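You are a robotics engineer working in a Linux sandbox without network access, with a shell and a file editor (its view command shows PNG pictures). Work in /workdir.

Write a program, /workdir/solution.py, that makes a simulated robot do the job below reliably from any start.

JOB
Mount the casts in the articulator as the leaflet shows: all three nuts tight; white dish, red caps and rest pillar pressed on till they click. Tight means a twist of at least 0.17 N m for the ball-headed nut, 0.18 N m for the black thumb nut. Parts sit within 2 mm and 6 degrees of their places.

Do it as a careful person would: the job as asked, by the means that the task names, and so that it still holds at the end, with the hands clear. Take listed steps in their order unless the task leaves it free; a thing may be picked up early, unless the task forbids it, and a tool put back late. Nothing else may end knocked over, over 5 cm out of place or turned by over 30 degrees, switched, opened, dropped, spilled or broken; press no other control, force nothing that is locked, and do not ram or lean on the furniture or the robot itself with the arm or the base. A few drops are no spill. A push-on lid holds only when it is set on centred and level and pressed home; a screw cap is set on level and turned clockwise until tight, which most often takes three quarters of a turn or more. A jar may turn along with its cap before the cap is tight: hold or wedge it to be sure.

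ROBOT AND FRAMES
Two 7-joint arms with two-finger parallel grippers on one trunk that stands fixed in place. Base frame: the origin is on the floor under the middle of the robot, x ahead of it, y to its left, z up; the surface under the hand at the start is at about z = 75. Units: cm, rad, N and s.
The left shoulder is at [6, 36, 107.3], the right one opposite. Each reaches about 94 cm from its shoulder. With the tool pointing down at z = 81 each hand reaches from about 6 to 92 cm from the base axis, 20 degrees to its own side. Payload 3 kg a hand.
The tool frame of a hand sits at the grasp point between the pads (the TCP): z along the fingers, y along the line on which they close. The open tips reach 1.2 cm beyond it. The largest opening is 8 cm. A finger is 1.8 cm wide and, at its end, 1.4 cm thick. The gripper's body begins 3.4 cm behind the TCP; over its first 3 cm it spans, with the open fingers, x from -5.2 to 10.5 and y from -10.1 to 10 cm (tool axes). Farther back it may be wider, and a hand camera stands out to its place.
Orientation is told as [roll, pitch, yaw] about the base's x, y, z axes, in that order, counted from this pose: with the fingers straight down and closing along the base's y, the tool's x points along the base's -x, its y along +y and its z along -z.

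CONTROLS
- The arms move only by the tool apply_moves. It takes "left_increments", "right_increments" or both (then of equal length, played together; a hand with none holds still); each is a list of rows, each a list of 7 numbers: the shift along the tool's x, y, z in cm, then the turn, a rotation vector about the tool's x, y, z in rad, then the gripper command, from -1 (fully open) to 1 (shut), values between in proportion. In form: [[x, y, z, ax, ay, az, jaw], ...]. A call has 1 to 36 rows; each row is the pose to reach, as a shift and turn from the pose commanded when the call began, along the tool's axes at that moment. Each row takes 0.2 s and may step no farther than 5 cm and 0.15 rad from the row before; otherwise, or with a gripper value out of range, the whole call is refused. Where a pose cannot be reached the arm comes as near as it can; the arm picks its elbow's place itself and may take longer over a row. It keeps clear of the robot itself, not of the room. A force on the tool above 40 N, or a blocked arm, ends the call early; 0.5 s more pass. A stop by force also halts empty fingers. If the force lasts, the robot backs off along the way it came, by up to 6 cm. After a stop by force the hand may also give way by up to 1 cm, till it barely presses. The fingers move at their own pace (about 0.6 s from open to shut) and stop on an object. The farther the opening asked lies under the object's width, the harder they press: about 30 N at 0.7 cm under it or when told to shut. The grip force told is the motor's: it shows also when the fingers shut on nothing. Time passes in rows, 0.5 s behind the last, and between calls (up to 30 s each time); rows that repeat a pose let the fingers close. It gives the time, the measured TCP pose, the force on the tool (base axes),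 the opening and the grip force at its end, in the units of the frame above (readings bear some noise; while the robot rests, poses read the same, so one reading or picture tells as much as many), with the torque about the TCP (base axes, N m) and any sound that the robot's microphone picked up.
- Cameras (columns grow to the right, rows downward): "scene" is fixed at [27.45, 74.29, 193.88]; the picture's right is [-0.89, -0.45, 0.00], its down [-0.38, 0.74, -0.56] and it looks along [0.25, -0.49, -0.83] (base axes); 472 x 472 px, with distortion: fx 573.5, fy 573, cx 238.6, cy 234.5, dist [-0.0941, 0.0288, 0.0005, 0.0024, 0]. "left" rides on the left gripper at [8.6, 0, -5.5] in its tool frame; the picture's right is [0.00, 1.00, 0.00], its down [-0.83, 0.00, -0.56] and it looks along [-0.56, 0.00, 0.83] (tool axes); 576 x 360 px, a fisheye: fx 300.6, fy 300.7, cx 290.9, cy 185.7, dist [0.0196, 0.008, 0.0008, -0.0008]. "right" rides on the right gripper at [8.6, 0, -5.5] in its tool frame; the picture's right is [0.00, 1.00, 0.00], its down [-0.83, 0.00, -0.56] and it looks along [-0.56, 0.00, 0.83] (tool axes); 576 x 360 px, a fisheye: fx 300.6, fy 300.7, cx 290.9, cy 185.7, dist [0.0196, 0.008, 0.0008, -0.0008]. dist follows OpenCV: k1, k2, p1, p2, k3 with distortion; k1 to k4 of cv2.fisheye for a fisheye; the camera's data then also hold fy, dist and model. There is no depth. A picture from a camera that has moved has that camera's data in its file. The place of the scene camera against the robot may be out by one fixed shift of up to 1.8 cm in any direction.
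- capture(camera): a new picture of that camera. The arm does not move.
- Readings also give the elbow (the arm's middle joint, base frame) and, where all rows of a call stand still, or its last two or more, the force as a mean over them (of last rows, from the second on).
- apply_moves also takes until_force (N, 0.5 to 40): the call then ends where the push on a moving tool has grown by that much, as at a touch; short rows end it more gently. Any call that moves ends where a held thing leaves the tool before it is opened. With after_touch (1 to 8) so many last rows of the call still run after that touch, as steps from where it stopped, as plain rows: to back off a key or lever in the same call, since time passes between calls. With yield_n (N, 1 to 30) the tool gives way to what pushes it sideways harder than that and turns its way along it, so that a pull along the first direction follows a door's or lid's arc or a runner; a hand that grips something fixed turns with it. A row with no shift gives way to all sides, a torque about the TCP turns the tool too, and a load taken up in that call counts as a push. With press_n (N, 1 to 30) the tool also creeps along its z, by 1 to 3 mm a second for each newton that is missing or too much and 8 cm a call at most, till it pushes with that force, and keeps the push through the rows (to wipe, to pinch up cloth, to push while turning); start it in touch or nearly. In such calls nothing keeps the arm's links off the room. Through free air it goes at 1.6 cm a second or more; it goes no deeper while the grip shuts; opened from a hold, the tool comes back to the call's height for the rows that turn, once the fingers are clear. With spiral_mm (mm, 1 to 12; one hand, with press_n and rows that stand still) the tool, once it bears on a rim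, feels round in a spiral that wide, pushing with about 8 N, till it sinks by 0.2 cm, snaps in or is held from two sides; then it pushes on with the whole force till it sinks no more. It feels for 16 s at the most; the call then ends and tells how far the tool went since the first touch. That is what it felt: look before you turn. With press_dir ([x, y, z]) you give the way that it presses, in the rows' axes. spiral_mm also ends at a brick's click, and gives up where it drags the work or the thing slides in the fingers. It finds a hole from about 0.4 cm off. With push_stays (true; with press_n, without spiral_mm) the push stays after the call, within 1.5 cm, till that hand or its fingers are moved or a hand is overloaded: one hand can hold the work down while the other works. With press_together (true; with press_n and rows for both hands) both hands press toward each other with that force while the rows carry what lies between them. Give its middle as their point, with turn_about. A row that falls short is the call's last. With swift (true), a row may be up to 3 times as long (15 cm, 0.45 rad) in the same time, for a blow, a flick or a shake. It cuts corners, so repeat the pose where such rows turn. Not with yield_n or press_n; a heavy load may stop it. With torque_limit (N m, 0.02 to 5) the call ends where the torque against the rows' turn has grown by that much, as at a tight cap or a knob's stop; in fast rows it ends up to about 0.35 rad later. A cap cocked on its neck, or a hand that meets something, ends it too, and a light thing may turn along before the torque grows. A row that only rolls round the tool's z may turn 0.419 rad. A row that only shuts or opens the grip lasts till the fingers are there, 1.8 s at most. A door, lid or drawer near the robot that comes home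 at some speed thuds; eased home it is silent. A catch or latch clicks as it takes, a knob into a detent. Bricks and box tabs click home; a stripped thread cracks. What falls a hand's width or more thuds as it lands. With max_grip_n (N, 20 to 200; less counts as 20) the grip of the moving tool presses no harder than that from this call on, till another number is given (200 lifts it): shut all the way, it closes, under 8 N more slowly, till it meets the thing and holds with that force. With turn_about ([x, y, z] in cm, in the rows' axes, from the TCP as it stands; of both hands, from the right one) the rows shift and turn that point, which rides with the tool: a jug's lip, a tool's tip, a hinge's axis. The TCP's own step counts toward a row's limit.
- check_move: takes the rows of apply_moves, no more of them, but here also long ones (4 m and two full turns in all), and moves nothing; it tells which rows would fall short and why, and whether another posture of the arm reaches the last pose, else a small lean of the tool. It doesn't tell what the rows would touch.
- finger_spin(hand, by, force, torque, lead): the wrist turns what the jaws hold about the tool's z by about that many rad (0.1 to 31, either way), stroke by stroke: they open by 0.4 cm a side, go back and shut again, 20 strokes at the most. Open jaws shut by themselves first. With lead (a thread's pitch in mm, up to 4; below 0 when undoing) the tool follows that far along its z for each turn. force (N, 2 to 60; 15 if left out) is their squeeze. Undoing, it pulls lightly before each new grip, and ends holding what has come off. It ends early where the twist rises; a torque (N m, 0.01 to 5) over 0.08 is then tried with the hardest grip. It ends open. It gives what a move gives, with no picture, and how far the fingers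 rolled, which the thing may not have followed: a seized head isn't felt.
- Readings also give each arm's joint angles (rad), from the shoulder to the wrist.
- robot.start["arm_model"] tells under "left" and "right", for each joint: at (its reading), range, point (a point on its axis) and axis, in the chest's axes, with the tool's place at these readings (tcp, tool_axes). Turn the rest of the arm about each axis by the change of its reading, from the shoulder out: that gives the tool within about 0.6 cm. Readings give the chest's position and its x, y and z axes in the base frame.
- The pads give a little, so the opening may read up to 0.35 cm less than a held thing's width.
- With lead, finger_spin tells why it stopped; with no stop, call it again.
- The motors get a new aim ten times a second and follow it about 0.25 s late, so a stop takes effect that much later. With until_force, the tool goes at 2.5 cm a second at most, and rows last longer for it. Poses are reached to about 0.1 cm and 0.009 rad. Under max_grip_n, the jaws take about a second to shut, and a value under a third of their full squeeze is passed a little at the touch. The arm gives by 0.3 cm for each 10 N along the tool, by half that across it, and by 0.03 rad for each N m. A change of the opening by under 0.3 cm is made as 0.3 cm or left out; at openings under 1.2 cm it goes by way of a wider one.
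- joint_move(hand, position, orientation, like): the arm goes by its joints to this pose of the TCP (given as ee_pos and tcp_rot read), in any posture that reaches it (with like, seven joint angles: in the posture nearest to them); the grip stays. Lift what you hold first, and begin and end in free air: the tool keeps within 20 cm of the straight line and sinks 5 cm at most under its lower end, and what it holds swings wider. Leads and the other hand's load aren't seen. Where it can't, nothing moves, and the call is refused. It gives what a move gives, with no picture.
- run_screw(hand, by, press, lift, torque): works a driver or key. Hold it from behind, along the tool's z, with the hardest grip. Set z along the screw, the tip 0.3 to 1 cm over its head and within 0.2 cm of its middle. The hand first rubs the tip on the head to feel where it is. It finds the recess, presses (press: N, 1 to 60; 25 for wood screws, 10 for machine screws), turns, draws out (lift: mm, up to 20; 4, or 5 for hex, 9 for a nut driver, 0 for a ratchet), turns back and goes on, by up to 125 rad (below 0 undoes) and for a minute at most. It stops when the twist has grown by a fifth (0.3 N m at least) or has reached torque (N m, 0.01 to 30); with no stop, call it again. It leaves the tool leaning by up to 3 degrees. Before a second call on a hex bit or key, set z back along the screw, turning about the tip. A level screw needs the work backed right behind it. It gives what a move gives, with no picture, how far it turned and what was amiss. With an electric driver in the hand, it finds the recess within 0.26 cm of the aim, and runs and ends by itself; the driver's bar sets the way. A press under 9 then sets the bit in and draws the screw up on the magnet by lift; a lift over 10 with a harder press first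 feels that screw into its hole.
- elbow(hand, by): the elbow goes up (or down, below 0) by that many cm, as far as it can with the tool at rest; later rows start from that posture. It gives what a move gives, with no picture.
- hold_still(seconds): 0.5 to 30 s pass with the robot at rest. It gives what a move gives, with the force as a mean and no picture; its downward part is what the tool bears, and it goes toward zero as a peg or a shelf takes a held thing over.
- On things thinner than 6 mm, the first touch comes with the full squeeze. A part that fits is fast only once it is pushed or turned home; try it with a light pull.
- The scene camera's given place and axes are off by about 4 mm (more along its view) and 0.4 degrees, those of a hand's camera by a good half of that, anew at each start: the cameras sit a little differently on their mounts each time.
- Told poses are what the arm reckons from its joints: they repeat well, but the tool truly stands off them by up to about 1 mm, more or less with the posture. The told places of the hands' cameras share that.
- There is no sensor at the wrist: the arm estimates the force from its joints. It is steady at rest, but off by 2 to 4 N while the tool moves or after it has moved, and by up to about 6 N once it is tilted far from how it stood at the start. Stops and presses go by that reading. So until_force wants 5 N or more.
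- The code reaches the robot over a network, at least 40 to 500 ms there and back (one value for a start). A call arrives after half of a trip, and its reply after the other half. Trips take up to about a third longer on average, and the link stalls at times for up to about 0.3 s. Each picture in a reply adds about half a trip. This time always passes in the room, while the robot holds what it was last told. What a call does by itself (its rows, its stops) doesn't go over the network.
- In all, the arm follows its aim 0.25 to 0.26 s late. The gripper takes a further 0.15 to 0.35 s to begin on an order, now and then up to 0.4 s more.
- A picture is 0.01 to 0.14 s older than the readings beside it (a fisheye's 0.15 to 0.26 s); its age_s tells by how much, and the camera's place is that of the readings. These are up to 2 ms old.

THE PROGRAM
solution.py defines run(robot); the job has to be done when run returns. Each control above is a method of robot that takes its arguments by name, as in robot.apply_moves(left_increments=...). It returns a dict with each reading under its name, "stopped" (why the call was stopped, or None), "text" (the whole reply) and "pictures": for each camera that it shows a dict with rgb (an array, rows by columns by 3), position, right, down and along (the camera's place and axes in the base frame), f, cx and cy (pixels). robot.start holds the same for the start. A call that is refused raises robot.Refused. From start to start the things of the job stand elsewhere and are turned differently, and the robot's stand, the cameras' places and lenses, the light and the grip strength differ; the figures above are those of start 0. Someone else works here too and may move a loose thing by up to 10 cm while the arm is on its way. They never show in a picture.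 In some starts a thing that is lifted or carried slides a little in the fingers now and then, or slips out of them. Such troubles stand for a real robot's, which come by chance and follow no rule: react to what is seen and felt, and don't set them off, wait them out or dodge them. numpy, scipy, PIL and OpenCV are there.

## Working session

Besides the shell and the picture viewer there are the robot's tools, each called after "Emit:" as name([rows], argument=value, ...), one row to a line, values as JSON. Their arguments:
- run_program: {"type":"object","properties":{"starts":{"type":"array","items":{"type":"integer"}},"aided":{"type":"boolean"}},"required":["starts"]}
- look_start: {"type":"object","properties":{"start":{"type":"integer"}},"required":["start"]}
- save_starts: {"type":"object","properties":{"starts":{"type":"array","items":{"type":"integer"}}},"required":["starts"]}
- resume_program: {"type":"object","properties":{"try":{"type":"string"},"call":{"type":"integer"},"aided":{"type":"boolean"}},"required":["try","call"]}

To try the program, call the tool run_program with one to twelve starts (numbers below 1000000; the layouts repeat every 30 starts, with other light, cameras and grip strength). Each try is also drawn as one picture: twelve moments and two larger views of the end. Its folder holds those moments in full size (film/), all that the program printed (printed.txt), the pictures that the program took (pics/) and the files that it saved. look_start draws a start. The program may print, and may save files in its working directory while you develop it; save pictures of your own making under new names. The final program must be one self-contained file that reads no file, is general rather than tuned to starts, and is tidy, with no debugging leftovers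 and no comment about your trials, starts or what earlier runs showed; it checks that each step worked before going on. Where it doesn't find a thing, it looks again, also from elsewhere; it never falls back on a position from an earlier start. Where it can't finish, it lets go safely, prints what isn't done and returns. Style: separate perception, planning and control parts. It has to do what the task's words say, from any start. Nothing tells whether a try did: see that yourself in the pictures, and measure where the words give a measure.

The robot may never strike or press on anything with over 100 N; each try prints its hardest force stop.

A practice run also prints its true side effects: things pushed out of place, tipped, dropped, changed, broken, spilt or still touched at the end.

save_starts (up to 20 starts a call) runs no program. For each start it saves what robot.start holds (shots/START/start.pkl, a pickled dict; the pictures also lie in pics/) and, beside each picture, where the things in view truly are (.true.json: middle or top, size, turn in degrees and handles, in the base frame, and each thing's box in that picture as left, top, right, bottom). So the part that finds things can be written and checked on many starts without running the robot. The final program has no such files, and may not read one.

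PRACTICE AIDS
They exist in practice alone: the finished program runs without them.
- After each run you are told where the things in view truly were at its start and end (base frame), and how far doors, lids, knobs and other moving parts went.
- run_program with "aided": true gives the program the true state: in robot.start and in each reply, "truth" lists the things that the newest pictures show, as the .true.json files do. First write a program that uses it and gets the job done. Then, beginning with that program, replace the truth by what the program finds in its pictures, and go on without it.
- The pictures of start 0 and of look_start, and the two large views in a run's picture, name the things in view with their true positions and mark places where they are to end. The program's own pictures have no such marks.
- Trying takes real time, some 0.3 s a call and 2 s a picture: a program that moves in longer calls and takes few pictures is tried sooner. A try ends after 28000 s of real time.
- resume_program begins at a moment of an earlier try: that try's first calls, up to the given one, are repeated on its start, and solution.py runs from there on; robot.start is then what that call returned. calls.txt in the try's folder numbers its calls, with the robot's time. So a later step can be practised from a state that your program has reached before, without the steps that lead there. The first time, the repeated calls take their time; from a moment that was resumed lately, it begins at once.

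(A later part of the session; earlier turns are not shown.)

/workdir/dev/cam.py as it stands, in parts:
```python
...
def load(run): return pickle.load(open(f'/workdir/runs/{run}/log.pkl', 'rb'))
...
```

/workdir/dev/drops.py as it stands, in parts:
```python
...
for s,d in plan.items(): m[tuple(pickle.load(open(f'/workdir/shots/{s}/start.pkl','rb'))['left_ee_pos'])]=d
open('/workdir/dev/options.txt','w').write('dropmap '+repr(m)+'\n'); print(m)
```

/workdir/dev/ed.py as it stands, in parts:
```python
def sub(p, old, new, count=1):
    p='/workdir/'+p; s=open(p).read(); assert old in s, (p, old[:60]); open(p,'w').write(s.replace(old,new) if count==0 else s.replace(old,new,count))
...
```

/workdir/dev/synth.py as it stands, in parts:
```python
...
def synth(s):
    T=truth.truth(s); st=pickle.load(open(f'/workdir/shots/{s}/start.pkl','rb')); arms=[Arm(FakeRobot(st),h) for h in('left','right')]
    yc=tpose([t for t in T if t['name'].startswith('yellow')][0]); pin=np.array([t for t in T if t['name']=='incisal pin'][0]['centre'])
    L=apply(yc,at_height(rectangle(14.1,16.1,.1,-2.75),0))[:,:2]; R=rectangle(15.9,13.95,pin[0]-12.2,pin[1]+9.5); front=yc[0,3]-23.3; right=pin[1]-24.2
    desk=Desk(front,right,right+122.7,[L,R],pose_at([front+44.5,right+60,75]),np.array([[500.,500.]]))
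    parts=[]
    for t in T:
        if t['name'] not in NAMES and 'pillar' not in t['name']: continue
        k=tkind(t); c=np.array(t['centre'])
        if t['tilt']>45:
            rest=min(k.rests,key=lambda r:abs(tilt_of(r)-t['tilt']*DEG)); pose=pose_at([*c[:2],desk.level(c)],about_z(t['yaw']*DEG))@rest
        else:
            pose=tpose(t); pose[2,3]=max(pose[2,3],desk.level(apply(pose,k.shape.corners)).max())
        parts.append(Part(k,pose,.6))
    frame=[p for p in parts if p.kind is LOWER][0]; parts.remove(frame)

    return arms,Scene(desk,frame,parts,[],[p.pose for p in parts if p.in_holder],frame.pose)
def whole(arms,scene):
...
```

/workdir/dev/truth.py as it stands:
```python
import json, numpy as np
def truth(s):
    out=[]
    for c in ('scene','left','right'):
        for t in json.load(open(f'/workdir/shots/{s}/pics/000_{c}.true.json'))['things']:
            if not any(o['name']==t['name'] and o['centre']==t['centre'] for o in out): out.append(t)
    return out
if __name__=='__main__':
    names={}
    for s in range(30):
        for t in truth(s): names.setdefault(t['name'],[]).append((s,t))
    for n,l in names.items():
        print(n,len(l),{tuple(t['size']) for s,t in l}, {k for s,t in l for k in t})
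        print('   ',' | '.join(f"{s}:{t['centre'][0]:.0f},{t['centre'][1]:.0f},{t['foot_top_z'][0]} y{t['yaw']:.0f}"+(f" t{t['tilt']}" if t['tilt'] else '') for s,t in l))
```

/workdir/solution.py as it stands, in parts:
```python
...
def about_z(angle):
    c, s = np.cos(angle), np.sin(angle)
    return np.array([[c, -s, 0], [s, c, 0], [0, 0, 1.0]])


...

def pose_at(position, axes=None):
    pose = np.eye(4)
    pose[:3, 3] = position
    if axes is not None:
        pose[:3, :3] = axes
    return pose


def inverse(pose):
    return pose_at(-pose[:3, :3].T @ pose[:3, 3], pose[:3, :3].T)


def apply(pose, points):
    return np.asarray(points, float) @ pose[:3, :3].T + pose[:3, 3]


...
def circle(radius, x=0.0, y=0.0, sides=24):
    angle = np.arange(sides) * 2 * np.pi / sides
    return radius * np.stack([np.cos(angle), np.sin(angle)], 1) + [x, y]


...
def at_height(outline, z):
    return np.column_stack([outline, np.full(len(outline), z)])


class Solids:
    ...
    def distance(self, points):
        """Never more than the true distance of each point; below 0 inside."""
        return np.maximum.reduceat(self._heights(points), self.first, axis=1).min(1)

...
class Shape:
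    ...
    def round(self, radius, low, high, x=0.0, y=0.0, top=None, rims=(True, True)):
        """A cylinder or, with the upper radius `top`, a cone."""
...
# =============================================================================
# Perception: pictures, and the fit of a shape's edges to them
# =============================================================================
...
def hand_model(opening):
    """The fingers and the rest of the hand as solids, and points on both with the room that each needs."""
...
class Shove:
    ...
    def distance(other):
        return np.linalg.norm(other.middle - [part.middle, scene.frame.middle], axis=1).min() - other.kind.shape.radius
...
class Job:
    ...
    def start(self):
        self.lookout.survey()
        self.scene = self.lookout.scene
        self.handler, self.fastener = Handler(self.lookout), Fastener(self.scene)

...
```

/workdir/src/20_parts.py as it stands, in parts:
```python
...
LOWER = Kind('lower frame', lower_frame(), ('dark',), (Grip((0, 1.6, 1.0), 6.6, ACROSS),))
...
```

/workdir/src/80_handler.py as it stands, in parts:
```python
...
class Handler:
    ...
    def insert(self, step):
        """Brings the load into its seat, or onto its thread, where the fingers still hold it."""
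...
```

View /workdir/view/p160.png

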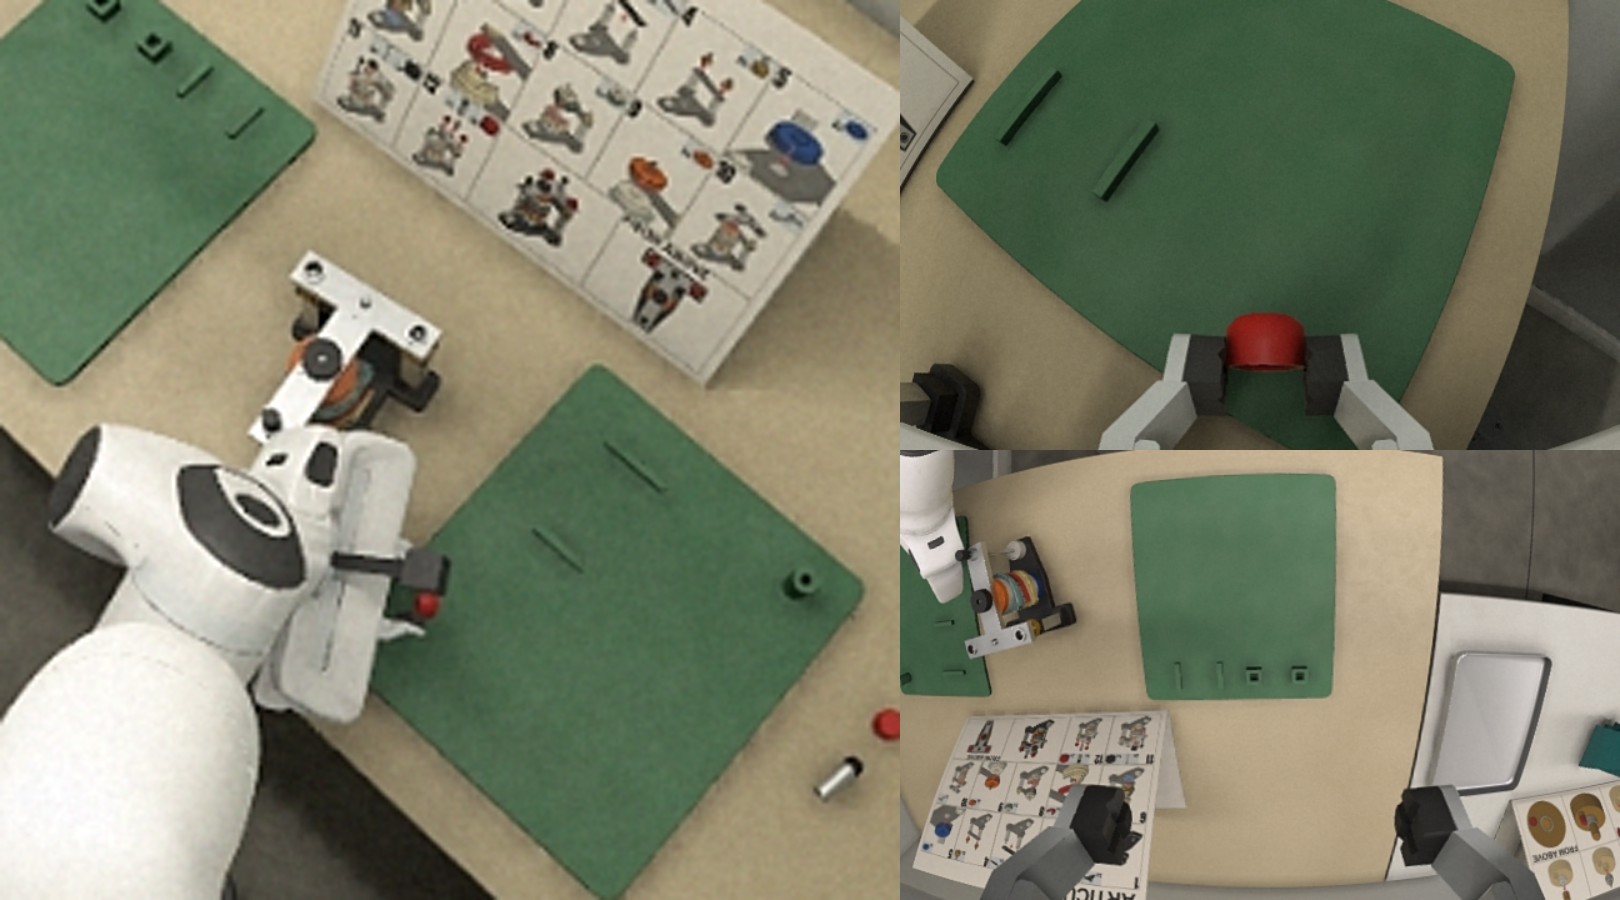

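```bash
cd /workdir; cat dev/lib.py | head -40; cat dev/build.sh; grep -n "^LEAFLET" -A22 src/20_parts.py; python3 - <<'E'
import pickle, numpy as np, importlib.util
sp=importlib.util.spec_from_file_location('S','solution.py'); S=importlib.util.module_from_spec(sp); import sys; sys.modules['S']=S; sp.loader.exec_module(S)
st=pickle.load(open('runs/028_start160/probe_start.pkl','rb'))
from scipy.spatial.transform import Rotation as R
tool=S.pose_at(st['right_ee_pos'],R.from_euler('xyz',st['right_tcp_rot']).as_matrix()@S.DOWN)
ax=S.about_z(-80*S.DEG)
fr=S.pose_at([0,0,0],ax); c=S.LOWER.shape.corners; mid=(c.min(0)+c.max(0))/2
print('lower mid',mid,S.LOWER.shape.middle)
fr=S.pose_at(np.array([58.0,5.9,76.5])-ax@mid,ax)
fingers,rest,points,room=S.hand_model(2.2)
for step in S.LEAFLET:
    if step.kind in (S.UPPER,S.PIN,S.THUMB_NUT,S.DISH):
        p=S.apply(fr@S.pose_at(step.place),step.kind.shape.skin)
        loc=S.apply(S.inverse(tool),p); d=rest.distance(loc); k=d.argmin(); r=np.hypot(loc[:,0],loc[:,1]); j=r.argmin()
        print(step.kind.name,'mid',p.mean(0).round(1),'nearest',d[k].round(2),loc[k].round(1),p[k].round(1),'min radius',r[j].round(1),loc[j].round(1))
F=np.array(st['right_force']);M=np.array(st['right_moment'])*100
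print('line of force', tool[:3,:3].T@(np.cross(F,M)/(F@F)), tool[:3,:3].T@F)
E
```

```text
"""loads the source parts into one namespace for offline work"""
import glob, pickle, sys
for _f in sorted(glob.glob('/workdir/src/*.py')): exec(compile(open(_f).read(), _f, 'exec'), globals())
def gam(im, g=0.7): return np.clip(255 * (np.clip(im, 0, 255) / 255.) ** g, 0, 255).astype(np.uint8)
def oldpics(run, err=None):
    out = []; cams = {n: Camera(np.eye(4) if err is None else err[n]) for n in ('left', 'right')}
    for p in pickle.load(open(f'/workdir/runs/{run}/log.pkl', 'rb')):
        q = Picture(p, pose_at(p['tcp'], p['R']), p['width'], cams[p['hand']]); q.tag, q.hand, q.truth = p['tag'], p['hand'], p['truth']; out.append(q)
    return out
def overlay(pic, items, n=400, half=None, blockers=(), centre=None, mask=False):
    """crop around the first item with the models' edge points; items: [(shape, pose)]"""
    if centre is None: centre = apply(items[0][1], items[0][0].middle)
    half = half or items[0][0].radius * 1.15
    c = pic.project(centre); h = half * 300 / np.linalg.norm(centre - pic.eye); s = n / (2 * h)
    M = np.array([[s, 0, n / 2 - s * c[0]], [0, s, n / 2 - s * c[1]]])
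    src = pic.rgb * (0.7 + 0.3 * pic.clear[..., None]) if mask else pic.rgb
    im = np.ascontiguousarray(gam(cv2.warpAffine(src, M, (n, n), flags=cv2.INTER_CUBIC))[..., ::-1])
    for k, (shape, pose) in enumerate(items):
        e = EdgeSearch(shape, pose, pic, 3, list(blockers) + items[:k] + items[k + 1:])
        if not e.count: continue
        q = e.match(pose, 1.8)[2]
        for uv, w in zip(e.pixels * s + M[:, 2], q):
            cv2.circle(im, tuple(int(v) for v in np.round(uv * 8)), 9, (0, 255, 0) if w > 0.35 else (255, 0, 255), -1, cv2.LINE_AA, 3)
    return np.ascontiguousarray(im[::-1, ::-1])
def label(im, text): cv2.putText(im, str(text), (3, 14), 0, .45, (0, 0, 0), 3); cv2.putText(im, str(text), (3, 14), 0, .45, (0, 255, 255), 1); return im
def sheet(ims, cols, path='/workdir/view/a.png'):
    ims = list(ims)
    while len(ims) % cols: ims.append(np.zeros_like(ims[0]))
    cv2.imwrite(path, np.vstack([np.hstack(ims[i:i + cols]) for i in range(0, len(ims), cols)]))
def plane_view(pic, pose, z, half, res, step=1):
    import cam
    n = int(2 * half / res); X, Y = np.meshgrid((np.arange(n) + .5) * res - half, half - (np.arange(n) + .5) * res)
    im = pic.sample(pic.rgb, pic.project(apply(pose, np.stack([X, Y, 0 * X + z], -1))))
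    return cam.grid(np.ascontiguousarray(gam(im)[..., ::-1]), -half, -half, res, step, True)
def side_view(pic, pose, half, res, zc):
    import cam
    d = apply(inverse(pose), pic.eye); ex = unit(np.cross(UP, d * [1, 1, 0]))
    n = int(2 * half / res); X, Y = np.meshgrid((np.arange(n) + .5) * res - half, zc + half - (np.arange(n) + .5) * res)
    im = pic.sample(pic.rgb, pic.project(apply(pose, X[..., None] * ex + Y[..., None] * UP)))
    return cam.grid(np.ascontiguousarray(gam(im)[..., ::-1]), -half, -zc - half, res, .5, True)
#!/bin/bash
# build.sh [dev files...]: concatenates src/*.py and the given dev files into solution.py
cd /workdir; cat src/*.py > solution.py
if [ $# -gt 0 ]; then python3 -c "print('OPTIONS =', repr(open('dev/options.txt').read()))" >> solution.py; cat "$@" >> solution.py; fi
python3 -m py_compile solution.py && wc -l solution.py
223:LEAFLET = (
224-    Step(DISH, (0, NOSE_Y, 1.6), 0.7, clicks=True),
225-    *(Step(POST, (x, HINGE_Y, 1.7), 1.5) for x in SIDES),
226-    Step(BRACE, (0, HINGE_Y, 8.58), 1.75),
227-    *(Step(NUT, (x, HINGE_Y, 9.38), 0.87, POST, twist=0.17) for x in SIDES),
228-    Step(BLUE_PLATE, (0, 0, 1.6), 0.7),
229-    Step(YELLOW_CAST, (0, 0, 2.6), 0.62, BLUE_PLATE),
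230-    Step(WAX, (0, -0.5, 5.87), 0.55, YELLOW_CAST),
231-    Step(BLUE_CAST, (0, 0, 6.53), 0.6, WAX),
232-    Step(ORANGE_PLATE, (0, 0, 10.25), 0.7, BLUE_CAST),
233-    Step(UPPER, (0, 0, 11.3), 2.0),
234-    Step(PIN, (0, NOSE_Y, 2.82), 10.6, UPPER),
235-    Step(THUMB_NUT, (0, 0, 12.32), 0.63, UPPER, twist=0.18),
236-    *(Step(CAP, (x, HINGE_Y, 12.33), 0.55, UPPER, clicks=True) for x in SIDES),
237-    Step(PILLAR, (0, HINGE_Y, 12.32), 0.75, UPPER, clicks=True),
238-)
239-
240-
241-# The robot's hand, in the tool's axes.
242-
243-FINGERTIP = 1.2         # how far the fingers reach beyond the TCP
244-PALM_ROWS = 12          # rows of a hand camera's picture that its own palm fills
245-
lower mid [ 0.    -0.235  1.55 ] [ 0.    -0.235  1.55 ]
white dish mid [52.1  4.9 77.4] nearest 5.6 [-10.7  -7.4  -5.6] [51.6  3.5 78. ] min radius 13.0 [-10.7  -7.4  -5.6]
upper frame mid [60.   6.2 86.8] nearest 0.42 [ -2.7 -10.3 -10.3] [54.7  3.8 87.2] min radius 7.8 [ -3.3  -7.  -11.3]
pin mid [52.1  4.9 85.5] nearest 1.72 [ -4.   -8.7 -11.7] [52.3  4.6 87. ] min radius 8.2 [ -1.7  -8.1 -14. ]
thumb nut mid [58.2  6.  87.9] nearest 2.92 [ -2.8 -13.  -10.5] [56.9  5.3 87.3] min radius 13.2 [ -1.6 -13.1 -11. ]
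line of force [-3.1146673  -5.8006129  -9.39416784] [ 4.02301739  4.45670266 -4.085723  ]
```

```bash
cd /workdir; python3 - <<'E'
import pickle, json, numpy as np, importlib.util, cv2, sys
from scipy.spatial import ConvexHull
sp=importlib.util.spec_from_file_location('S','solution.py'); S=importlib.util.module_from_spec(sp); sys.modules['S']=S; sp.loader.exec_module(S)
from scipy.spatial.transform import Rotation as R
import itertools
def box(x,y,z): return np.array(list(itertools.product(x,y,z)),float)
rest = [box((-2.3, 2.3), (-10.1, 10.1), (-3.5, -10)), box((-5.2, -2), (-1.8, 1.8), (-4.3, -8.2)),
        np.vstack([box((7.8, 10.6), (-2, 2), (-4.9, -8.5)), box((2, 3), (-2, 2), (-8, -11))]),
        np.vstack([S.at_height(S.circle(radius, sides=8), z) for radius, z in ((4.8, -10), (7.0, -15), (7.0, -28))])]
new=[box((-3.3,3.3),(-9,0),(-10,-16))]
def proj(j,P):
    A=np.array([j['right'],j['down'],j['along']]); q=(P-np.array(j['position']))@A.T
    K=np.array([[j['f'],0,j['cx']],[0,j.get('fy',j['f']),j['cy']],[0,0,1.]])
    if j.get('model')=='fisheye': return cv2.fisheye.projectPoints(q[:,None].astype(float),np.zeros(3),np.zeros(3),K,np.array(j['dist'],float))[0][:,0]
    return cv2.projectPoints(q.astype(float),np.zeros(3),np.zeros(3),K,np.array(j.get('dist',[0]*5),float))[0][:,0]
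def draw(im,j,tool,half=22):
    c=proj(j,S.apply(tool,np.array([[0,0,-10.]])))[0]; h=half*j['f']/np.linalg.norm(S.apply(tool,[0,0,-10])-j['position']); s=300/h
    M=np.array([[s,0,300-s*c[0]],[0,s,300-s*c[1]]]); o=cv2.warpAffine(im,M,(600,600),flags=cv2.INTER_CUBIC)
    for bs,col in ((rest,(0,255,0)),(new,(255,0,255))):
        for b in bs:
            p=proj(j,S.apply(tool,b))*s+M[:,2]; cv2.polylines(o,[p[ConvexHull(p).vertices].round().astype(np.int32)],True,col,1,cv2.LINE_AA)
    return o
def toolof(st,n): return S.pose_at(st[n+'_ee_pos'],R.from_euler('xyz',st[n+'_tcp_rot']).as_matrix()@S.DOWN)
st=pickle.load(open('runs/028_start160/probe_start.pkl','rb')); d='runs/028_start160/pics/'
ims=[draw(cv2.imread(d+n+'.png'),json.load(open(d+n+'.json')),toolof(st,'right')) for n in ('517_scene','519_left')]
for s,n in ((22,'left'),(22,'right'),(5,'left'),(1,'right'),(7,'left'),(16,'right'),(12,'left')):
    st=pickle.load(open(f'shots/{s}/start.pkl','rb')); j=st['pictures']['scene']
    ims.append(draw(j['rgb'][:,:,::-1].copy(),j,toolof(st,n))); cv2.putText(ims[-1],f'{s} {n}',(5,25),0,.7,(0,255,255),2)
cv2.imwrite('view/hand.png',np.vstack([np.hstack(ims[i:i+3]) for i in (0,3,6)]))
E
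```

```text
(no output)
```

View /workdir/view/hand.png

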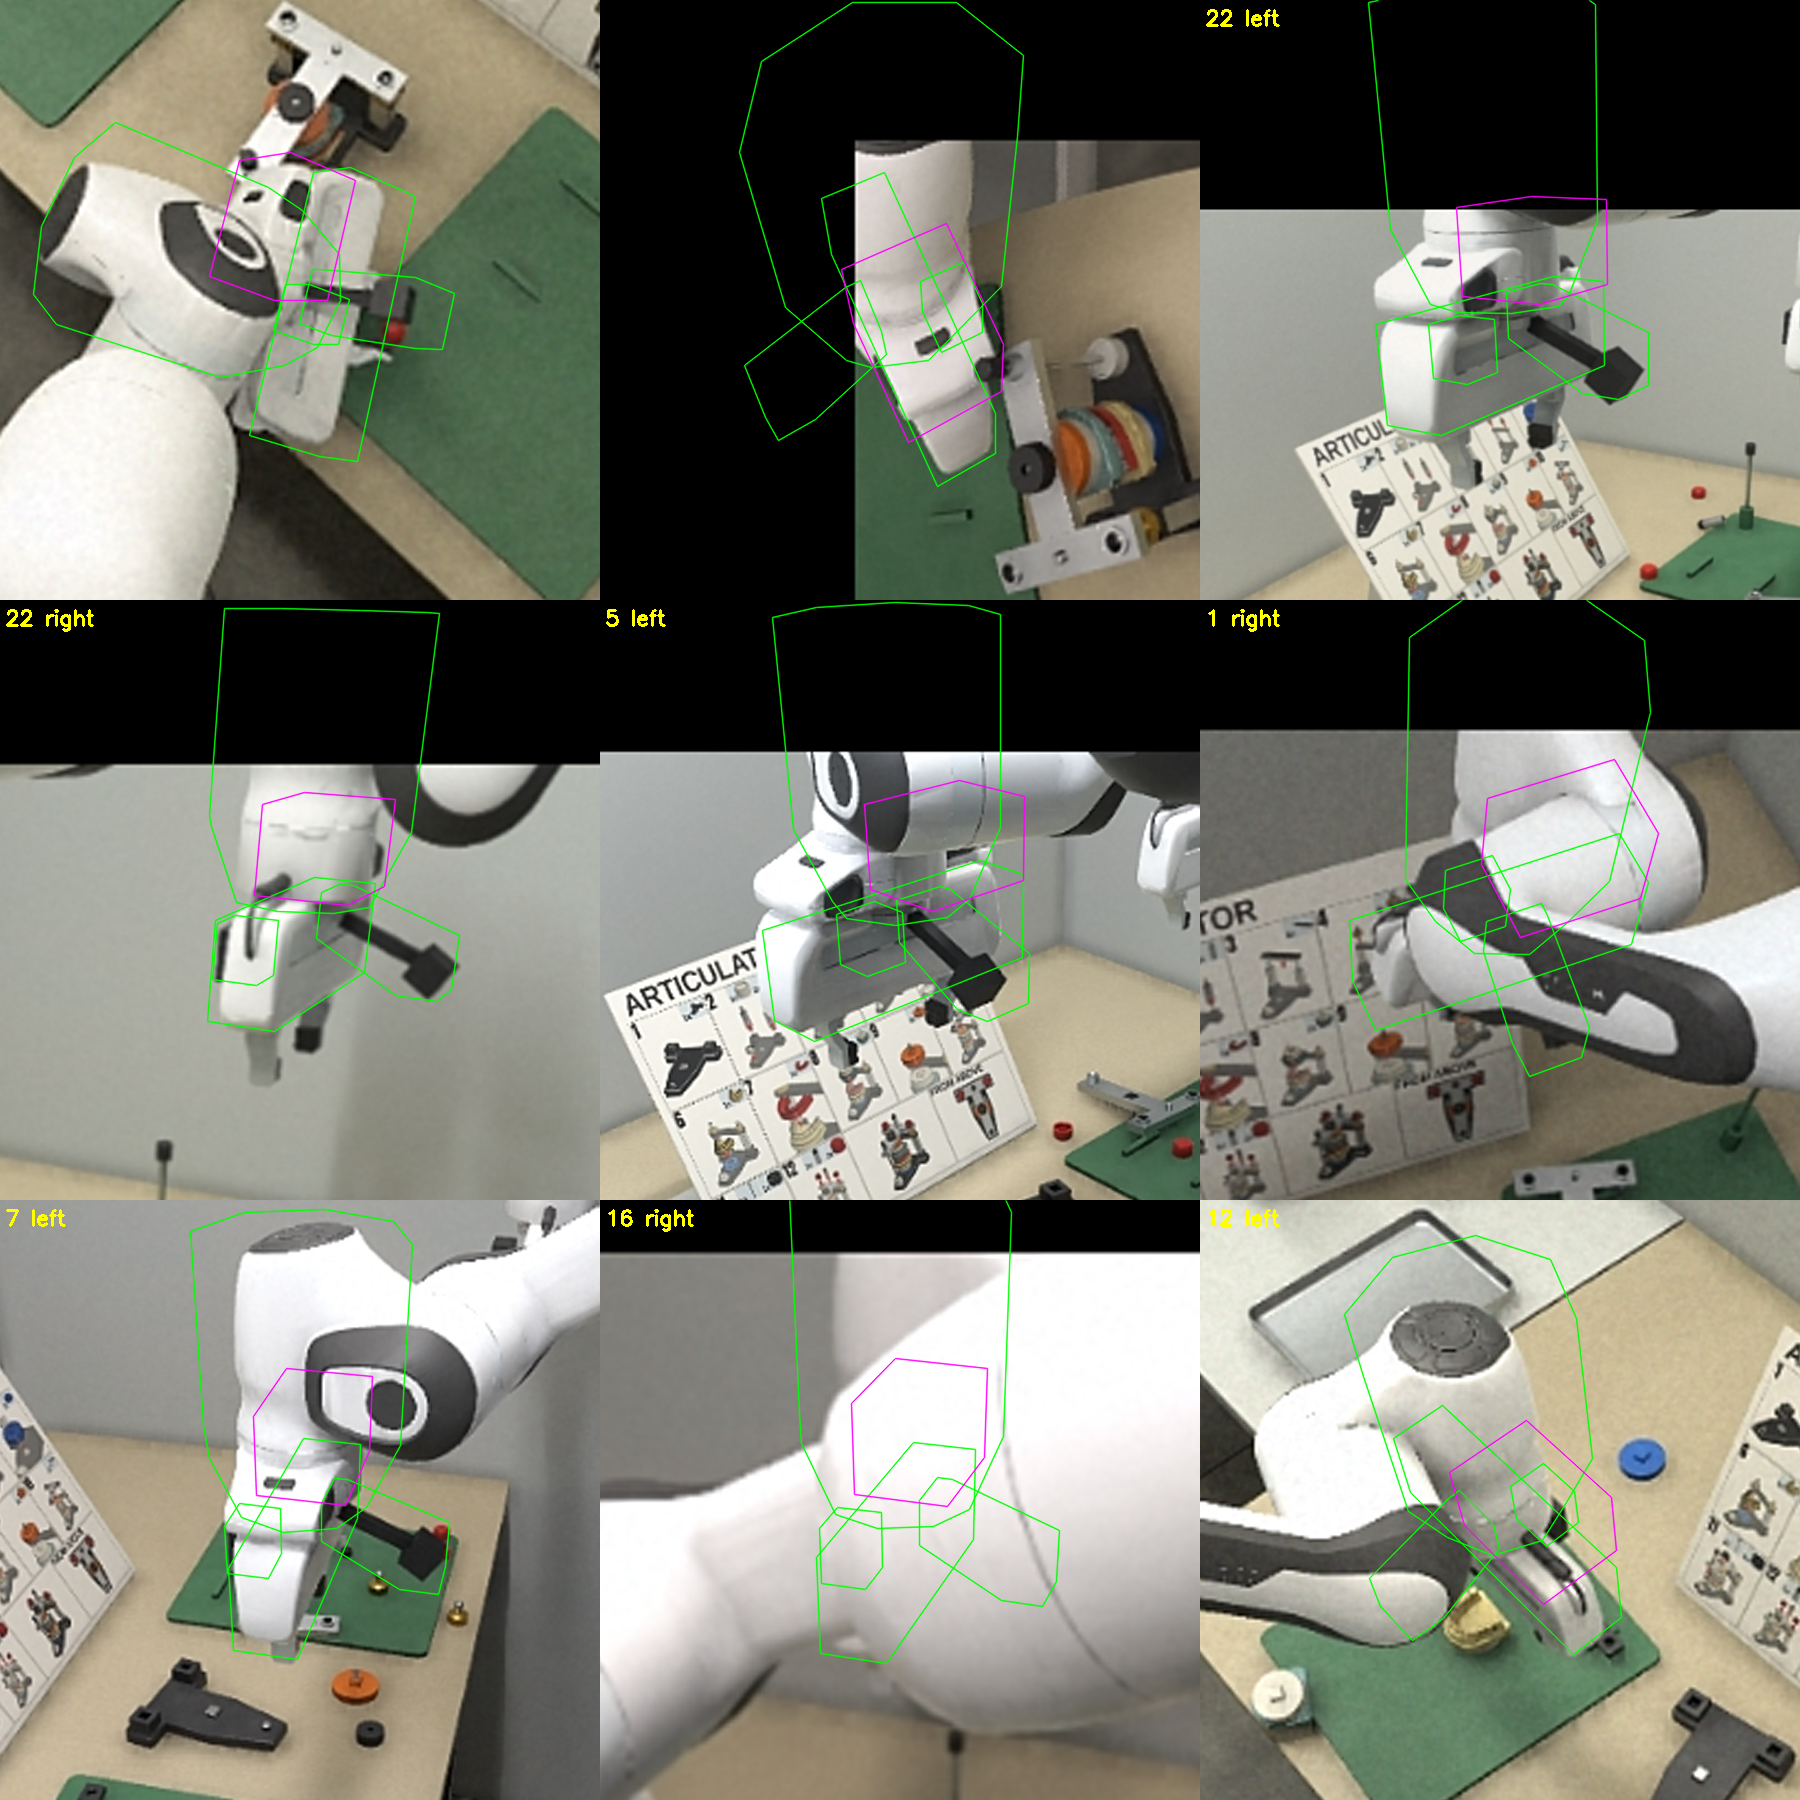

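```bash
cd /workdir; grep -n "hand_model" src/*.py; ls -t dev | head -50; nproc; for f in dev/sm.py; do echo "--- $f"; cat $f; done; grep -l "Planner" dev/*.py | grep -v final | head -20
```

```text
src/50_kinematics.py:126:def hand_model(opening):
src/50_kinematics.py:148:        fingers, rest, points, room = hand_model(round(float(opening), 1))
src/50_kinematics.py:190:        lowest = apply(tool, hand_model(8.0)[2])[:, 1].min()
src/55_plan.py:48:    fingers, rest, points, _ = hand_model(round(width + 0.5, 1))
final_027.py
e47.py
e46.py
e45.py
t50.py
t49.py
t48.py
t47.py
e44.py
t46.py
e43.py
e42.py
t45.py
t44.py
options.txt
t43.py
hooks.py
e41.py
e40.py
t42.py
t41.py
t40.py
t36.py
e.py
t35.py
t34.py
t33.py
t32.py
t31.py
t30.py
t29.py
t28.py
build.sh
t27.py
t26.py
p20.py
p19.py
t25.py
t24.py
t23.py
synth.py
t22.py
t21.py
t20.py
t19.py
t10.py
t18.py
t17.py
t16.py
t15.py
2
--- dev/sm.py
"""compact summary of runs: sm.py run..."""
import sys, re, glob
for run in [r for a in sys.argv[1:] for r in sorted(glob.glob(f'/workdir/runs/{a}*'))]:
    try: L = open(run + '/log.txt').read().splitlines()
    except OSError: print(run, 'no log'); continue
    out = []
    for l in L:
        m = re.match(r'\[(\d+) (\d+)s\] +(.*)', l)
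        if not m: continue
        k, t, s = m.groups()
        if s.startswith('=='): out.append(f"|{s.split()[1]}@{k}")
        elif s.startswith('!!'): out.append(f"\n  !!{k} {s[11:].replace('Setback(', '').replace('the ', '')[:110]}\n")
        elif s.startswith('end') and 'None' not in s: out.append(f'\n  {s[:200]}')
        elif s.startswith('STOP'): out.append(f'STOP{k}({s[5:60]})')
        elif s.startswith('ARMPRESS'): out.append(f'\n  {k} {s}\n')
        elif s.startswith('finger_spin'):
            m = re.match(r'finger_spin (.*?) ([\d.]+|None) \[', s); out.append(('T' if 'torque' in m[1] else 's' if m[1] == 'None' else f'<{m[1][:30]}>') + m[2][:4])
        elif s.startswith('joint_move'): out.append('J')
        elif s.startswith('HEARD'): out.append(s[6:])
        elif s.startswith('plan') and ' stop ' in s: out.append('stop') if out[-1] != 'stop' else 0
        elif s.startswith('plan none'): pass
        elif s.startswith('press') and 'spiral' in s: out.append('spiral')
        elif s.startswith('press') and not s.startswith(('press 7', 'press 20')): out.append('p' + s.split()[1])
        elif s.startswith('in the way') and 'None' not in s: out.append('way:' + s.split(None, 4)[4])
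        elif s.startswith('scene'):
            low = [p.strip() for p in s.split(')', 1)[-1].split('|') if re.search(r' 0\.[012]\d ', p)]; out.append(f'scene{low}')
        elif s.startswith('find') and (re.search(r's 0\.[012]\d ', s) or 'None' in s[:40]): out.append(f"lowfind{k}:{re.search(r's (0.[0-9]+|None)', s)[1]}")
    print(run.split('/')[-1], L[-1].split(']')[0], ' '.join(out).replace('J J', 'JJ').replace('J J', 'JJ'))
dev/hooks.py
dev/synth.py
dev/t10.py
dev/t11.py
dev/t12.py
dev/t15.py
dev/t20.py
dev/t30.py
dev/t32.py
dev/t33.py
dev/t34.py
dev/t35.py
dev/t47.py
dev/t8.py
dev/t9.py
dev/x_phys.py
```

```bash
cd /workdir; cat dev/synth.py; echo ------; cat dev/t35.py; echo -----; cat dev/t47.py; echo ----; cat dev/t20.py; cat dev/ed.py
```

```text
from lib import *
import truth,time
def synth(s):
    T=truth.truth(s); st=pickle.load(open(f'/workdir/shots/{s}/start.pkl','rb')); arms=[Arm(FakeRobot(st),h) for h in('left','right')]
    yc=tpose([t for t in T if t['name'].startswith('yellow')][0]); pin=np.array([t for t in T if t['name']=='incisal pin'][0]['centre'])
    L=apply(yc,at_height(rectangle(14.1,16.1,.1,-2.75),0))[:,:2]; R=rectangle(15.9,13.95,pin[0]-12.2,pin[1]+9.5); front=yc[0,3]-23.3; right=pin[1]-24.2
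    desk=Desk(front,right,right+122.7,[L,R],pose_at([front+44.5,right+60,75]),np.array([[500.,500.]]))
    parts=[]
    for t in T:
        if t['name'] not in NAMES and 'pillar' not in t['name']: continue
        k=tkind(t); c=np.array(t['centre'])
        if t['tilt']>45:
            rest=min(k.rests,key=lambda r:abs(tilt_of(r)-t['tilt']*DEG)); pose=pose_at([*c[:2],desk.level(c)],about_z(t['yaw']*DEG))@rest
        else:
            pose=tpose(t); pose[2,3]=max(pose[2,3],desk.level(apply(pose,k.shape.corners)).max())
        parts.append(Part(k,pose,.6))
    frame=[p for p in parts if p.kind is LOWER][0]; parts.remove(frame)

    return arms,Scene(desk,frame,parts,[],[p.pose for p in parts if p.in_holder],frame.pose)
def whole(arms,scene):
    from t10 import chain
    out=[]; scene.site=choose_site(arms,scene)
    for _ in range(6):
        part=part_in_the_way(arms,scene)
        if not part: break
        m=Planner(arms,scene,part).stopover(); out.append('aside '+part.kind.name+('' if m else ' NONE'))
        if not m: break
        part.pose=steadied(part.kind,m.settled)
    if scene.site is not scene.frame.pose:
        m=Planner(arms,scene,scene.frame).direct(scene.site); out.append('frame'+('' if m else ' NONE')); scene.frame.pose=scene.site
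    for step in LEAFLET:
        cand=[p for p in scene.loose if p.kind is step.kind]
        if not cand: continue
        part=min(cand,key=lambda p:np.linalg.norm(p.middle-scene.frame.middle)); at=part.middle[:2].round().astype(int).tolist(); c=chain(arms,scene,part,step)
        if '|' in c or 'NO' in c: out.append(f'{step.kind.name[:9]} {at}: {c}')
        scene.loose.remove(part); scene.mounted.append(Part(step.kind,pose_at(step.place)))
    return out
------
from t10 import *
import warnings; warnings.simplefilter('ignore')
rng=np.random.default_rng(5)
for run in ('022_start98','022_start111'):
    st,_=loadcalls(run); arms=[Arm(FakeRobot(st),h) for h in('left','right')]
    n=3; step=LEAFLET[n]; kind=step.kind
    for trial in range(8):
        scene=state(run,n); part=[p for p in scene.loose if p.kind is kind][0]; obs=obstacles_of(scene,part); home=part.middle
        while True:
            place=home+rng.uniform(0,1)**.6*(scene.frame.middle-home)+rng.normal(0,3,3); yaw=rng.uniform(0,6.3)
            if trial==0: break
            part.pose=steadied(kind,pose_at([*place[:2],scene.desk.level(place)],about_z(yaw))@kind.rests[0])
            if obs.admit_part(kind.shape,shifted(part.pose,.1*UP),0.0): break
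        pl=Planner(arms,scene,part); G=pl.grasps; arm=arms[0]; c=pl.pick_costs(arm); tools=part.pose@G.tools
        ks=np.argsort(c)[:np.isfinite(c).sum()]; ok=[k for k in ks if pl.pick_opening(arm,k)]
        print(run,ps(part.pose),len(ks),len(ok),sorted({round(G.pitches[k]/DEG) for k in ok}))
        for k in ks[:3]:
            t=tools[k]; w=G.widths[k]; fing,rest,pts,room=hand_model(round(w+.7,1)); d=scene.desk.furniture.distance(apply(t,pts))-room
            print('    ',round(c[k],1),round(G.pitches[k]/DEG),G.tools[k][:3,3].round(2),pl.obstacles.admit_descent(t,w+.7),pl.obstacles.admit_arm(arm.kinematics,t),fits_in_hand(part.kind,G.tools[k],w),round(d.min(),3),pts[d.argmin()].round(1))
-----
from synth import *
def report(tag,arms,scene):
    nut=max([p for p in scene.loose if p.kind is NUT],key=lambda p:p.middle[0]); pin=[p for p in scene.loose if p.kind is PIN][0]
    print(tag,ps(nut.pose),'pin',ps(pin.pose),'desk',round(scene.desk.front,1),round(scene.desk.right,1),'sh',arms[1].kinematics.shoulder.round(1),[(p.kind.name,p.middle[:2].round()) for p in scene.loose if p is not nut and np.linalg.norm(p.middle-nut.middle)<16])
    for sc,t in((scene,'all'),(replace(scene,loose=[p for p in scene.loose if p is not pin]),'nopin')):
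        P=Planner(arms,sc,nut); c=P.pick_costs(arms[1]); idx=np.argsort(c)[:np.isfinite(c).sum()]
        ok=[k for k in idx if P.pick_opening(arms[1],k)]
        T=nut.pose@P.grasps.tools[idx]
        print(' ',t,len(idx),'ok',len(ok),'descent',sum(P.obstacles.admit_descent(x,3.2) for x in T),'wrist',sum(P.obstacles.admit_wrist(arms[1].kinematics,x) for x in T),'ik',sum(arms[1].kinematics.posture(x) is not None for x in T),[round(c[k],1) for k in ok[:3]])
report('synth8',*synth(8)); report('synth20',*synth(20))
for run in('022_start98','021_start8','023_start110'):
    st,_=loadcalls(run); report(run,[Arm(FakeRobot(st),h) for h in('left','right')],state(run,0))
arms,scene=synth(8); nut=max([p for p in scene.loose if p.kind is NUT],key=lambda p:p.middle[0]); sc=replace(scene,loose=[p for p in scene.loose if p.kind is not PIN])
P=Planner(arms,sc,nut); K=arms[1].kinematics; T=nut.pose@P.grasps.tools; st=K.estimate(T)[0]; lean=np.arccos(-T[:,2,2])/DEG
f,r,pts,room=hand_model(3.2)
for k in np.argsort(st):
    if lean[k]<50 and st[k]<72.3:
        d=scene.desk.furniture.distance(apply(T[k],pts))-room
        if d.min()>-.25: print('lean %.0f yaw %.0f stretch %.1f'%(lean[k],yaw_of(T[k][:3,:3]@DOWN.T)/DEG,st[k]),P.grasps.tools[k][:3,3].round(2),'floor %.2f'%d.min(),pts[d.argmin()].round(1),P.obstacles.admit_descent(T[k],3.2),P.obstacles.admit_wrist(K,T[k]),K.posture(T[k]) is not None,round(P.pick_costs(arms[1])[k],1))
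----
from synth import *
import t10
REC={6:'019_start6',7:'019_start7',8:'020_start8',13:'020_start13',9:'020_start9'}
for s,kind in((3,BLUE_PLATE),(13,BLUE_PLATE),(21,BLUE_PLATE),(26,ORANGE_PLATE),(8,NUT),(20,NUT),(6,WAX),(7,WAX)):
    arms,scene=synth(s); part=max([p for p in scene.loose if p.kind is kind],key=lambda p:p.middle[0])
    if s in REC: scene.desk=state(REC[s],0).desk
    order=[st.kind for st in LEAFLET]; scene.loose=[p for p in scene.loose if order.index(p.kind)>=order.index(kind)]
    pl=Planner(arms,scene,part); G=pl.grasps; arm=arms[int(part.middle[1]<0)]
    tools=part.pose@G.tools; stretch=arm.kinematics.estimate(tools)[0]; c=pl.pick_costs(arm)
    ok=[k for k in np.argsort(c)[:np.isfinite(c).sum()][:600] if pl.pick_opening(arm,k)]
    print(s,kind.name,ps(part.pose),'leaflet',ps(scene.desk.leaflet),np.isfinite(c).sum(),len(ok))
    for k in ok[:2] or np.argsort(c)[:3]:
        t=tools[k]; w=G.widths[k]; fing,rest,pts,room=hand_model(round(w+.7,1)); d=scene.desk.furniture.distance(apply(t,pts))-room
        print('   ',round(c[k],1), round(G.pitches[k]/DEG), round(G.bearings[k]/DEG), t[:3,3].round(2), round(stretch[k],1), pl.obstacles.admit_descent(t,w+.7), pl.obstacles.admit_arm(arm.kinematics,t), fits_in_hand(part.kind,G.tools[k],w), pl.pick_opening(arm,k),round(d.min(),2),pts[d.argmin()])
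def sub(p, old, new, count=1):
    p='/workdir/'+p; s=open(p).read(); assert old in s, (p, old[:60]); open(p,'w').write(s.replace(old,new) if count==0 else s.replace(old,new,count))
def between(p,a,b,new):
    p='/workdir/'+p; s=open(p).read(); i=s.index(a); j=s.index(b,i) if b else len(s); open(p,'w').write(s[:i]+new+s[j:])
```

```bash
cd /workdir/dev; cat t10.py | head -40; cat > t51.py <<'E'
from synth import *
import t10, sys, warnings; warnings.simplefilter('ignore')
for s in range(30):
    print(s, whole(*synth(s)), flush=True)
E
(timeout 560 python3 t51.py > /tmp/plan_old.txt 2>&1 &) ; sleep 8; python3 - <<'E'
import sys; sys.path.insert(0,'/workdir/dev')
from ed import sub
sub('src/50_kinematics.py',"""    rest = [box((-2.3, 2.3), (-10.1, 10.1), (-3.5, -10)), box((-5.2, -2), (-1.8, 1.8), (-4.3, -8.2)),
""","""    rest = [box((-2.3, 2.3), (-10.1, 10.1), (-3.5, -10)), box((-5.2, -2), (-1.8, 1.8), (-4.3, -8.2)),
            box((-3.6, 3.6), (-10.1, 10.1), (-9.5, -15)),
""")
E
timeout 550 python3 t51.py > /tmp/plan_new.txt 2>&1; wc -l /tmp/plan_old.txt /tmp/plan_new.txt; diff /tmp/plan_old.txt /tmp/plan_new.txt | cut -c1-700
```

```text
from lib import *
import time
def chain(arms,scene,part,step):
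    out=[]; t0=time.time()
    stops=0
    for _ in range(7):
        m=Planner(arms,scene,part).toward(scene.frame.pose@scene.place_of(step),step.twist>0,stops)
        if not m:
            b=part_that_blocks(arms,scene,part,lambda p:p.toward(scene.frame.pose@scene.place_of(step),step.twist>0,stops))
            if b:
                m=Planner(arms,scene,b).stopover(); out.append(f'clear {b.kind.name} {m and m.settled[:2,3].round()}')
                if not m: break
                b.pose=m.settled; continue
            s=shove_for(arms,scene,part)
            if not s: out.append('NONE'); break
            d=(s.end-s.start)[:3,3]; out.append(f'shove {s.arm.name[0]} {d[:2].round()} lean {np.arccos(-s.start[2,2])/DEG:.0f}'); part.pose=shifted(part.pose,d-.6*unit(d)); continue
        a,b=part.pose@m.grasp,m.target@m.grasp
        out.append(f"{m.arm.name[0]} {np.arccos(-a[2,2])/DEG*np.sign(a[2,0]):.0f}/{np.arccos(-b[2,2])/DEG*np.sign(b[2,0]):.0f} z{m.grasp[2,3]:.1f}"+('' if m.settled is None else f' t{tilt_of(m.settled)/DEG:.0f}@{m.target[0,3]:.0f},{m.target[1,3]:.0f}')+(' NOVIEW' if len(viewpoints(m.arm,scene,part,a))<2 else ''))
        if m.settled is None: break
        part.pose=steadied(part.kind,m.settled); stops+=1
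    return ' | '.join(out)+f' {time.time()-t0:.0f}s'
if __name__=='__main__':
    rng=np.random.default_rng(1)
    for run,n,kind in(('018_start45',2,POST),('018_start42',1,POST),('018_start42',12,PIN),('018_start60',12,PIN)):
        st,_=loadcalls(run); arms=[Arm(FakeRobot(st),h) for h in('left','right')]
        for trial in range(6):
            scene=state(run,n); part=[p for p in scene.loose if p.kind is kind][0]; obs=obstacles_of(scene,part); home=part.middle
            while True:
                place=home+rng.uniform(.1,1)*(scene.frame.middle-home)+rng.normal(0,4,3); yaw=rng.uniform(0,6.3)
                if run=='018_start45' and trial==0: place,yaw=np.array([71.05,-7.1,0]),210*DEG
                part.pose=steadied(kind,pose_at([*place[:2],scene.desk.level(place)],about_z(yaw))@kind.rests[1])
                if obs.admit_part(kind.shape,shifted(part.pose,.1*UP),0.0) or (run=='018_start45' and trial==0): break
            print(run,kind.name,place[:2].round(),round(yaw/DEG),'d%.0f'%np.linalg.norm((place-scene.frame.middle)[:2]),chain(arms,scene,part,LEAFLET[n]))
  30 /tmp/plan_old.txt
  30 /tmp/plan_new.txt
  60 total
4c4
< 3 ['frame', 'blue plat [90, 39]: l -23/-23 z1.8 t0@77,52 | l -15/-15 z1.6 2s']
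---
> 3 ['frame', 'blue plat [90, 39]: l -23/-23 z1.8 t0@77,52 | l -15/-15 z1.6 3s']
6c6
< 5 ['red cap [70, -16]: r 0/0 z0.1 t180@58,-19 | r -30/52 z-0.3 t90@49,-15 | r -30/52 z1.4 t0@49,-16 | r 0/0 z1.5 39s']
---
> 5 ['red cap [70, -16]: r 0/0 z0.1 t180@58,-19 | r -30/52 z-0.3 t90@44,-15 | r -30/52 z1.4 t0@46,-16 | l 0/0 z1.5 32s']
10c10
< 9 ['frame', 'upper fra [84, -39]: r 8/8 z1.5 t0@53,20 | l 0/0 z1.4 0s']
---
> 9 ['frame', 'upper fra [84, -39]: r 0/0 z1.5 t0@53,20 | l 0/0 z1.4 0s']
```

```bash
cd /workdir; dev/build.sh; diff solution.py dev/final_027.py; cp solution.py dev/final_029.py; ls runs | sed 's/.*start//' | sort -n | uniq | tr '\n' ' '; echo; ls shots | sort -n | tr '\n' ' '
```

```text
2894 solution.py
1526d1525
<             box((-3.6, 3.6), (-10.1, 10.1), (-9.5, -15)),
1 2 3 4 6 7 8 9 10 11 12 13 14 16 17 22 24 26 30 31 32 33 34 35 42 45 60 65 92 93 94 96 97 98 101 103 105 108 109 110 111 113 115 116 117 118 119 122 128 131 139 150 151 155 157 159 160 162 164 166 167 172 174 
0 1 2 3 4 5 6 7 8 9 10 11 12 13 14 15 16 17 18 19 20 21 22 23 24 25 26 27 28 29 94 
```

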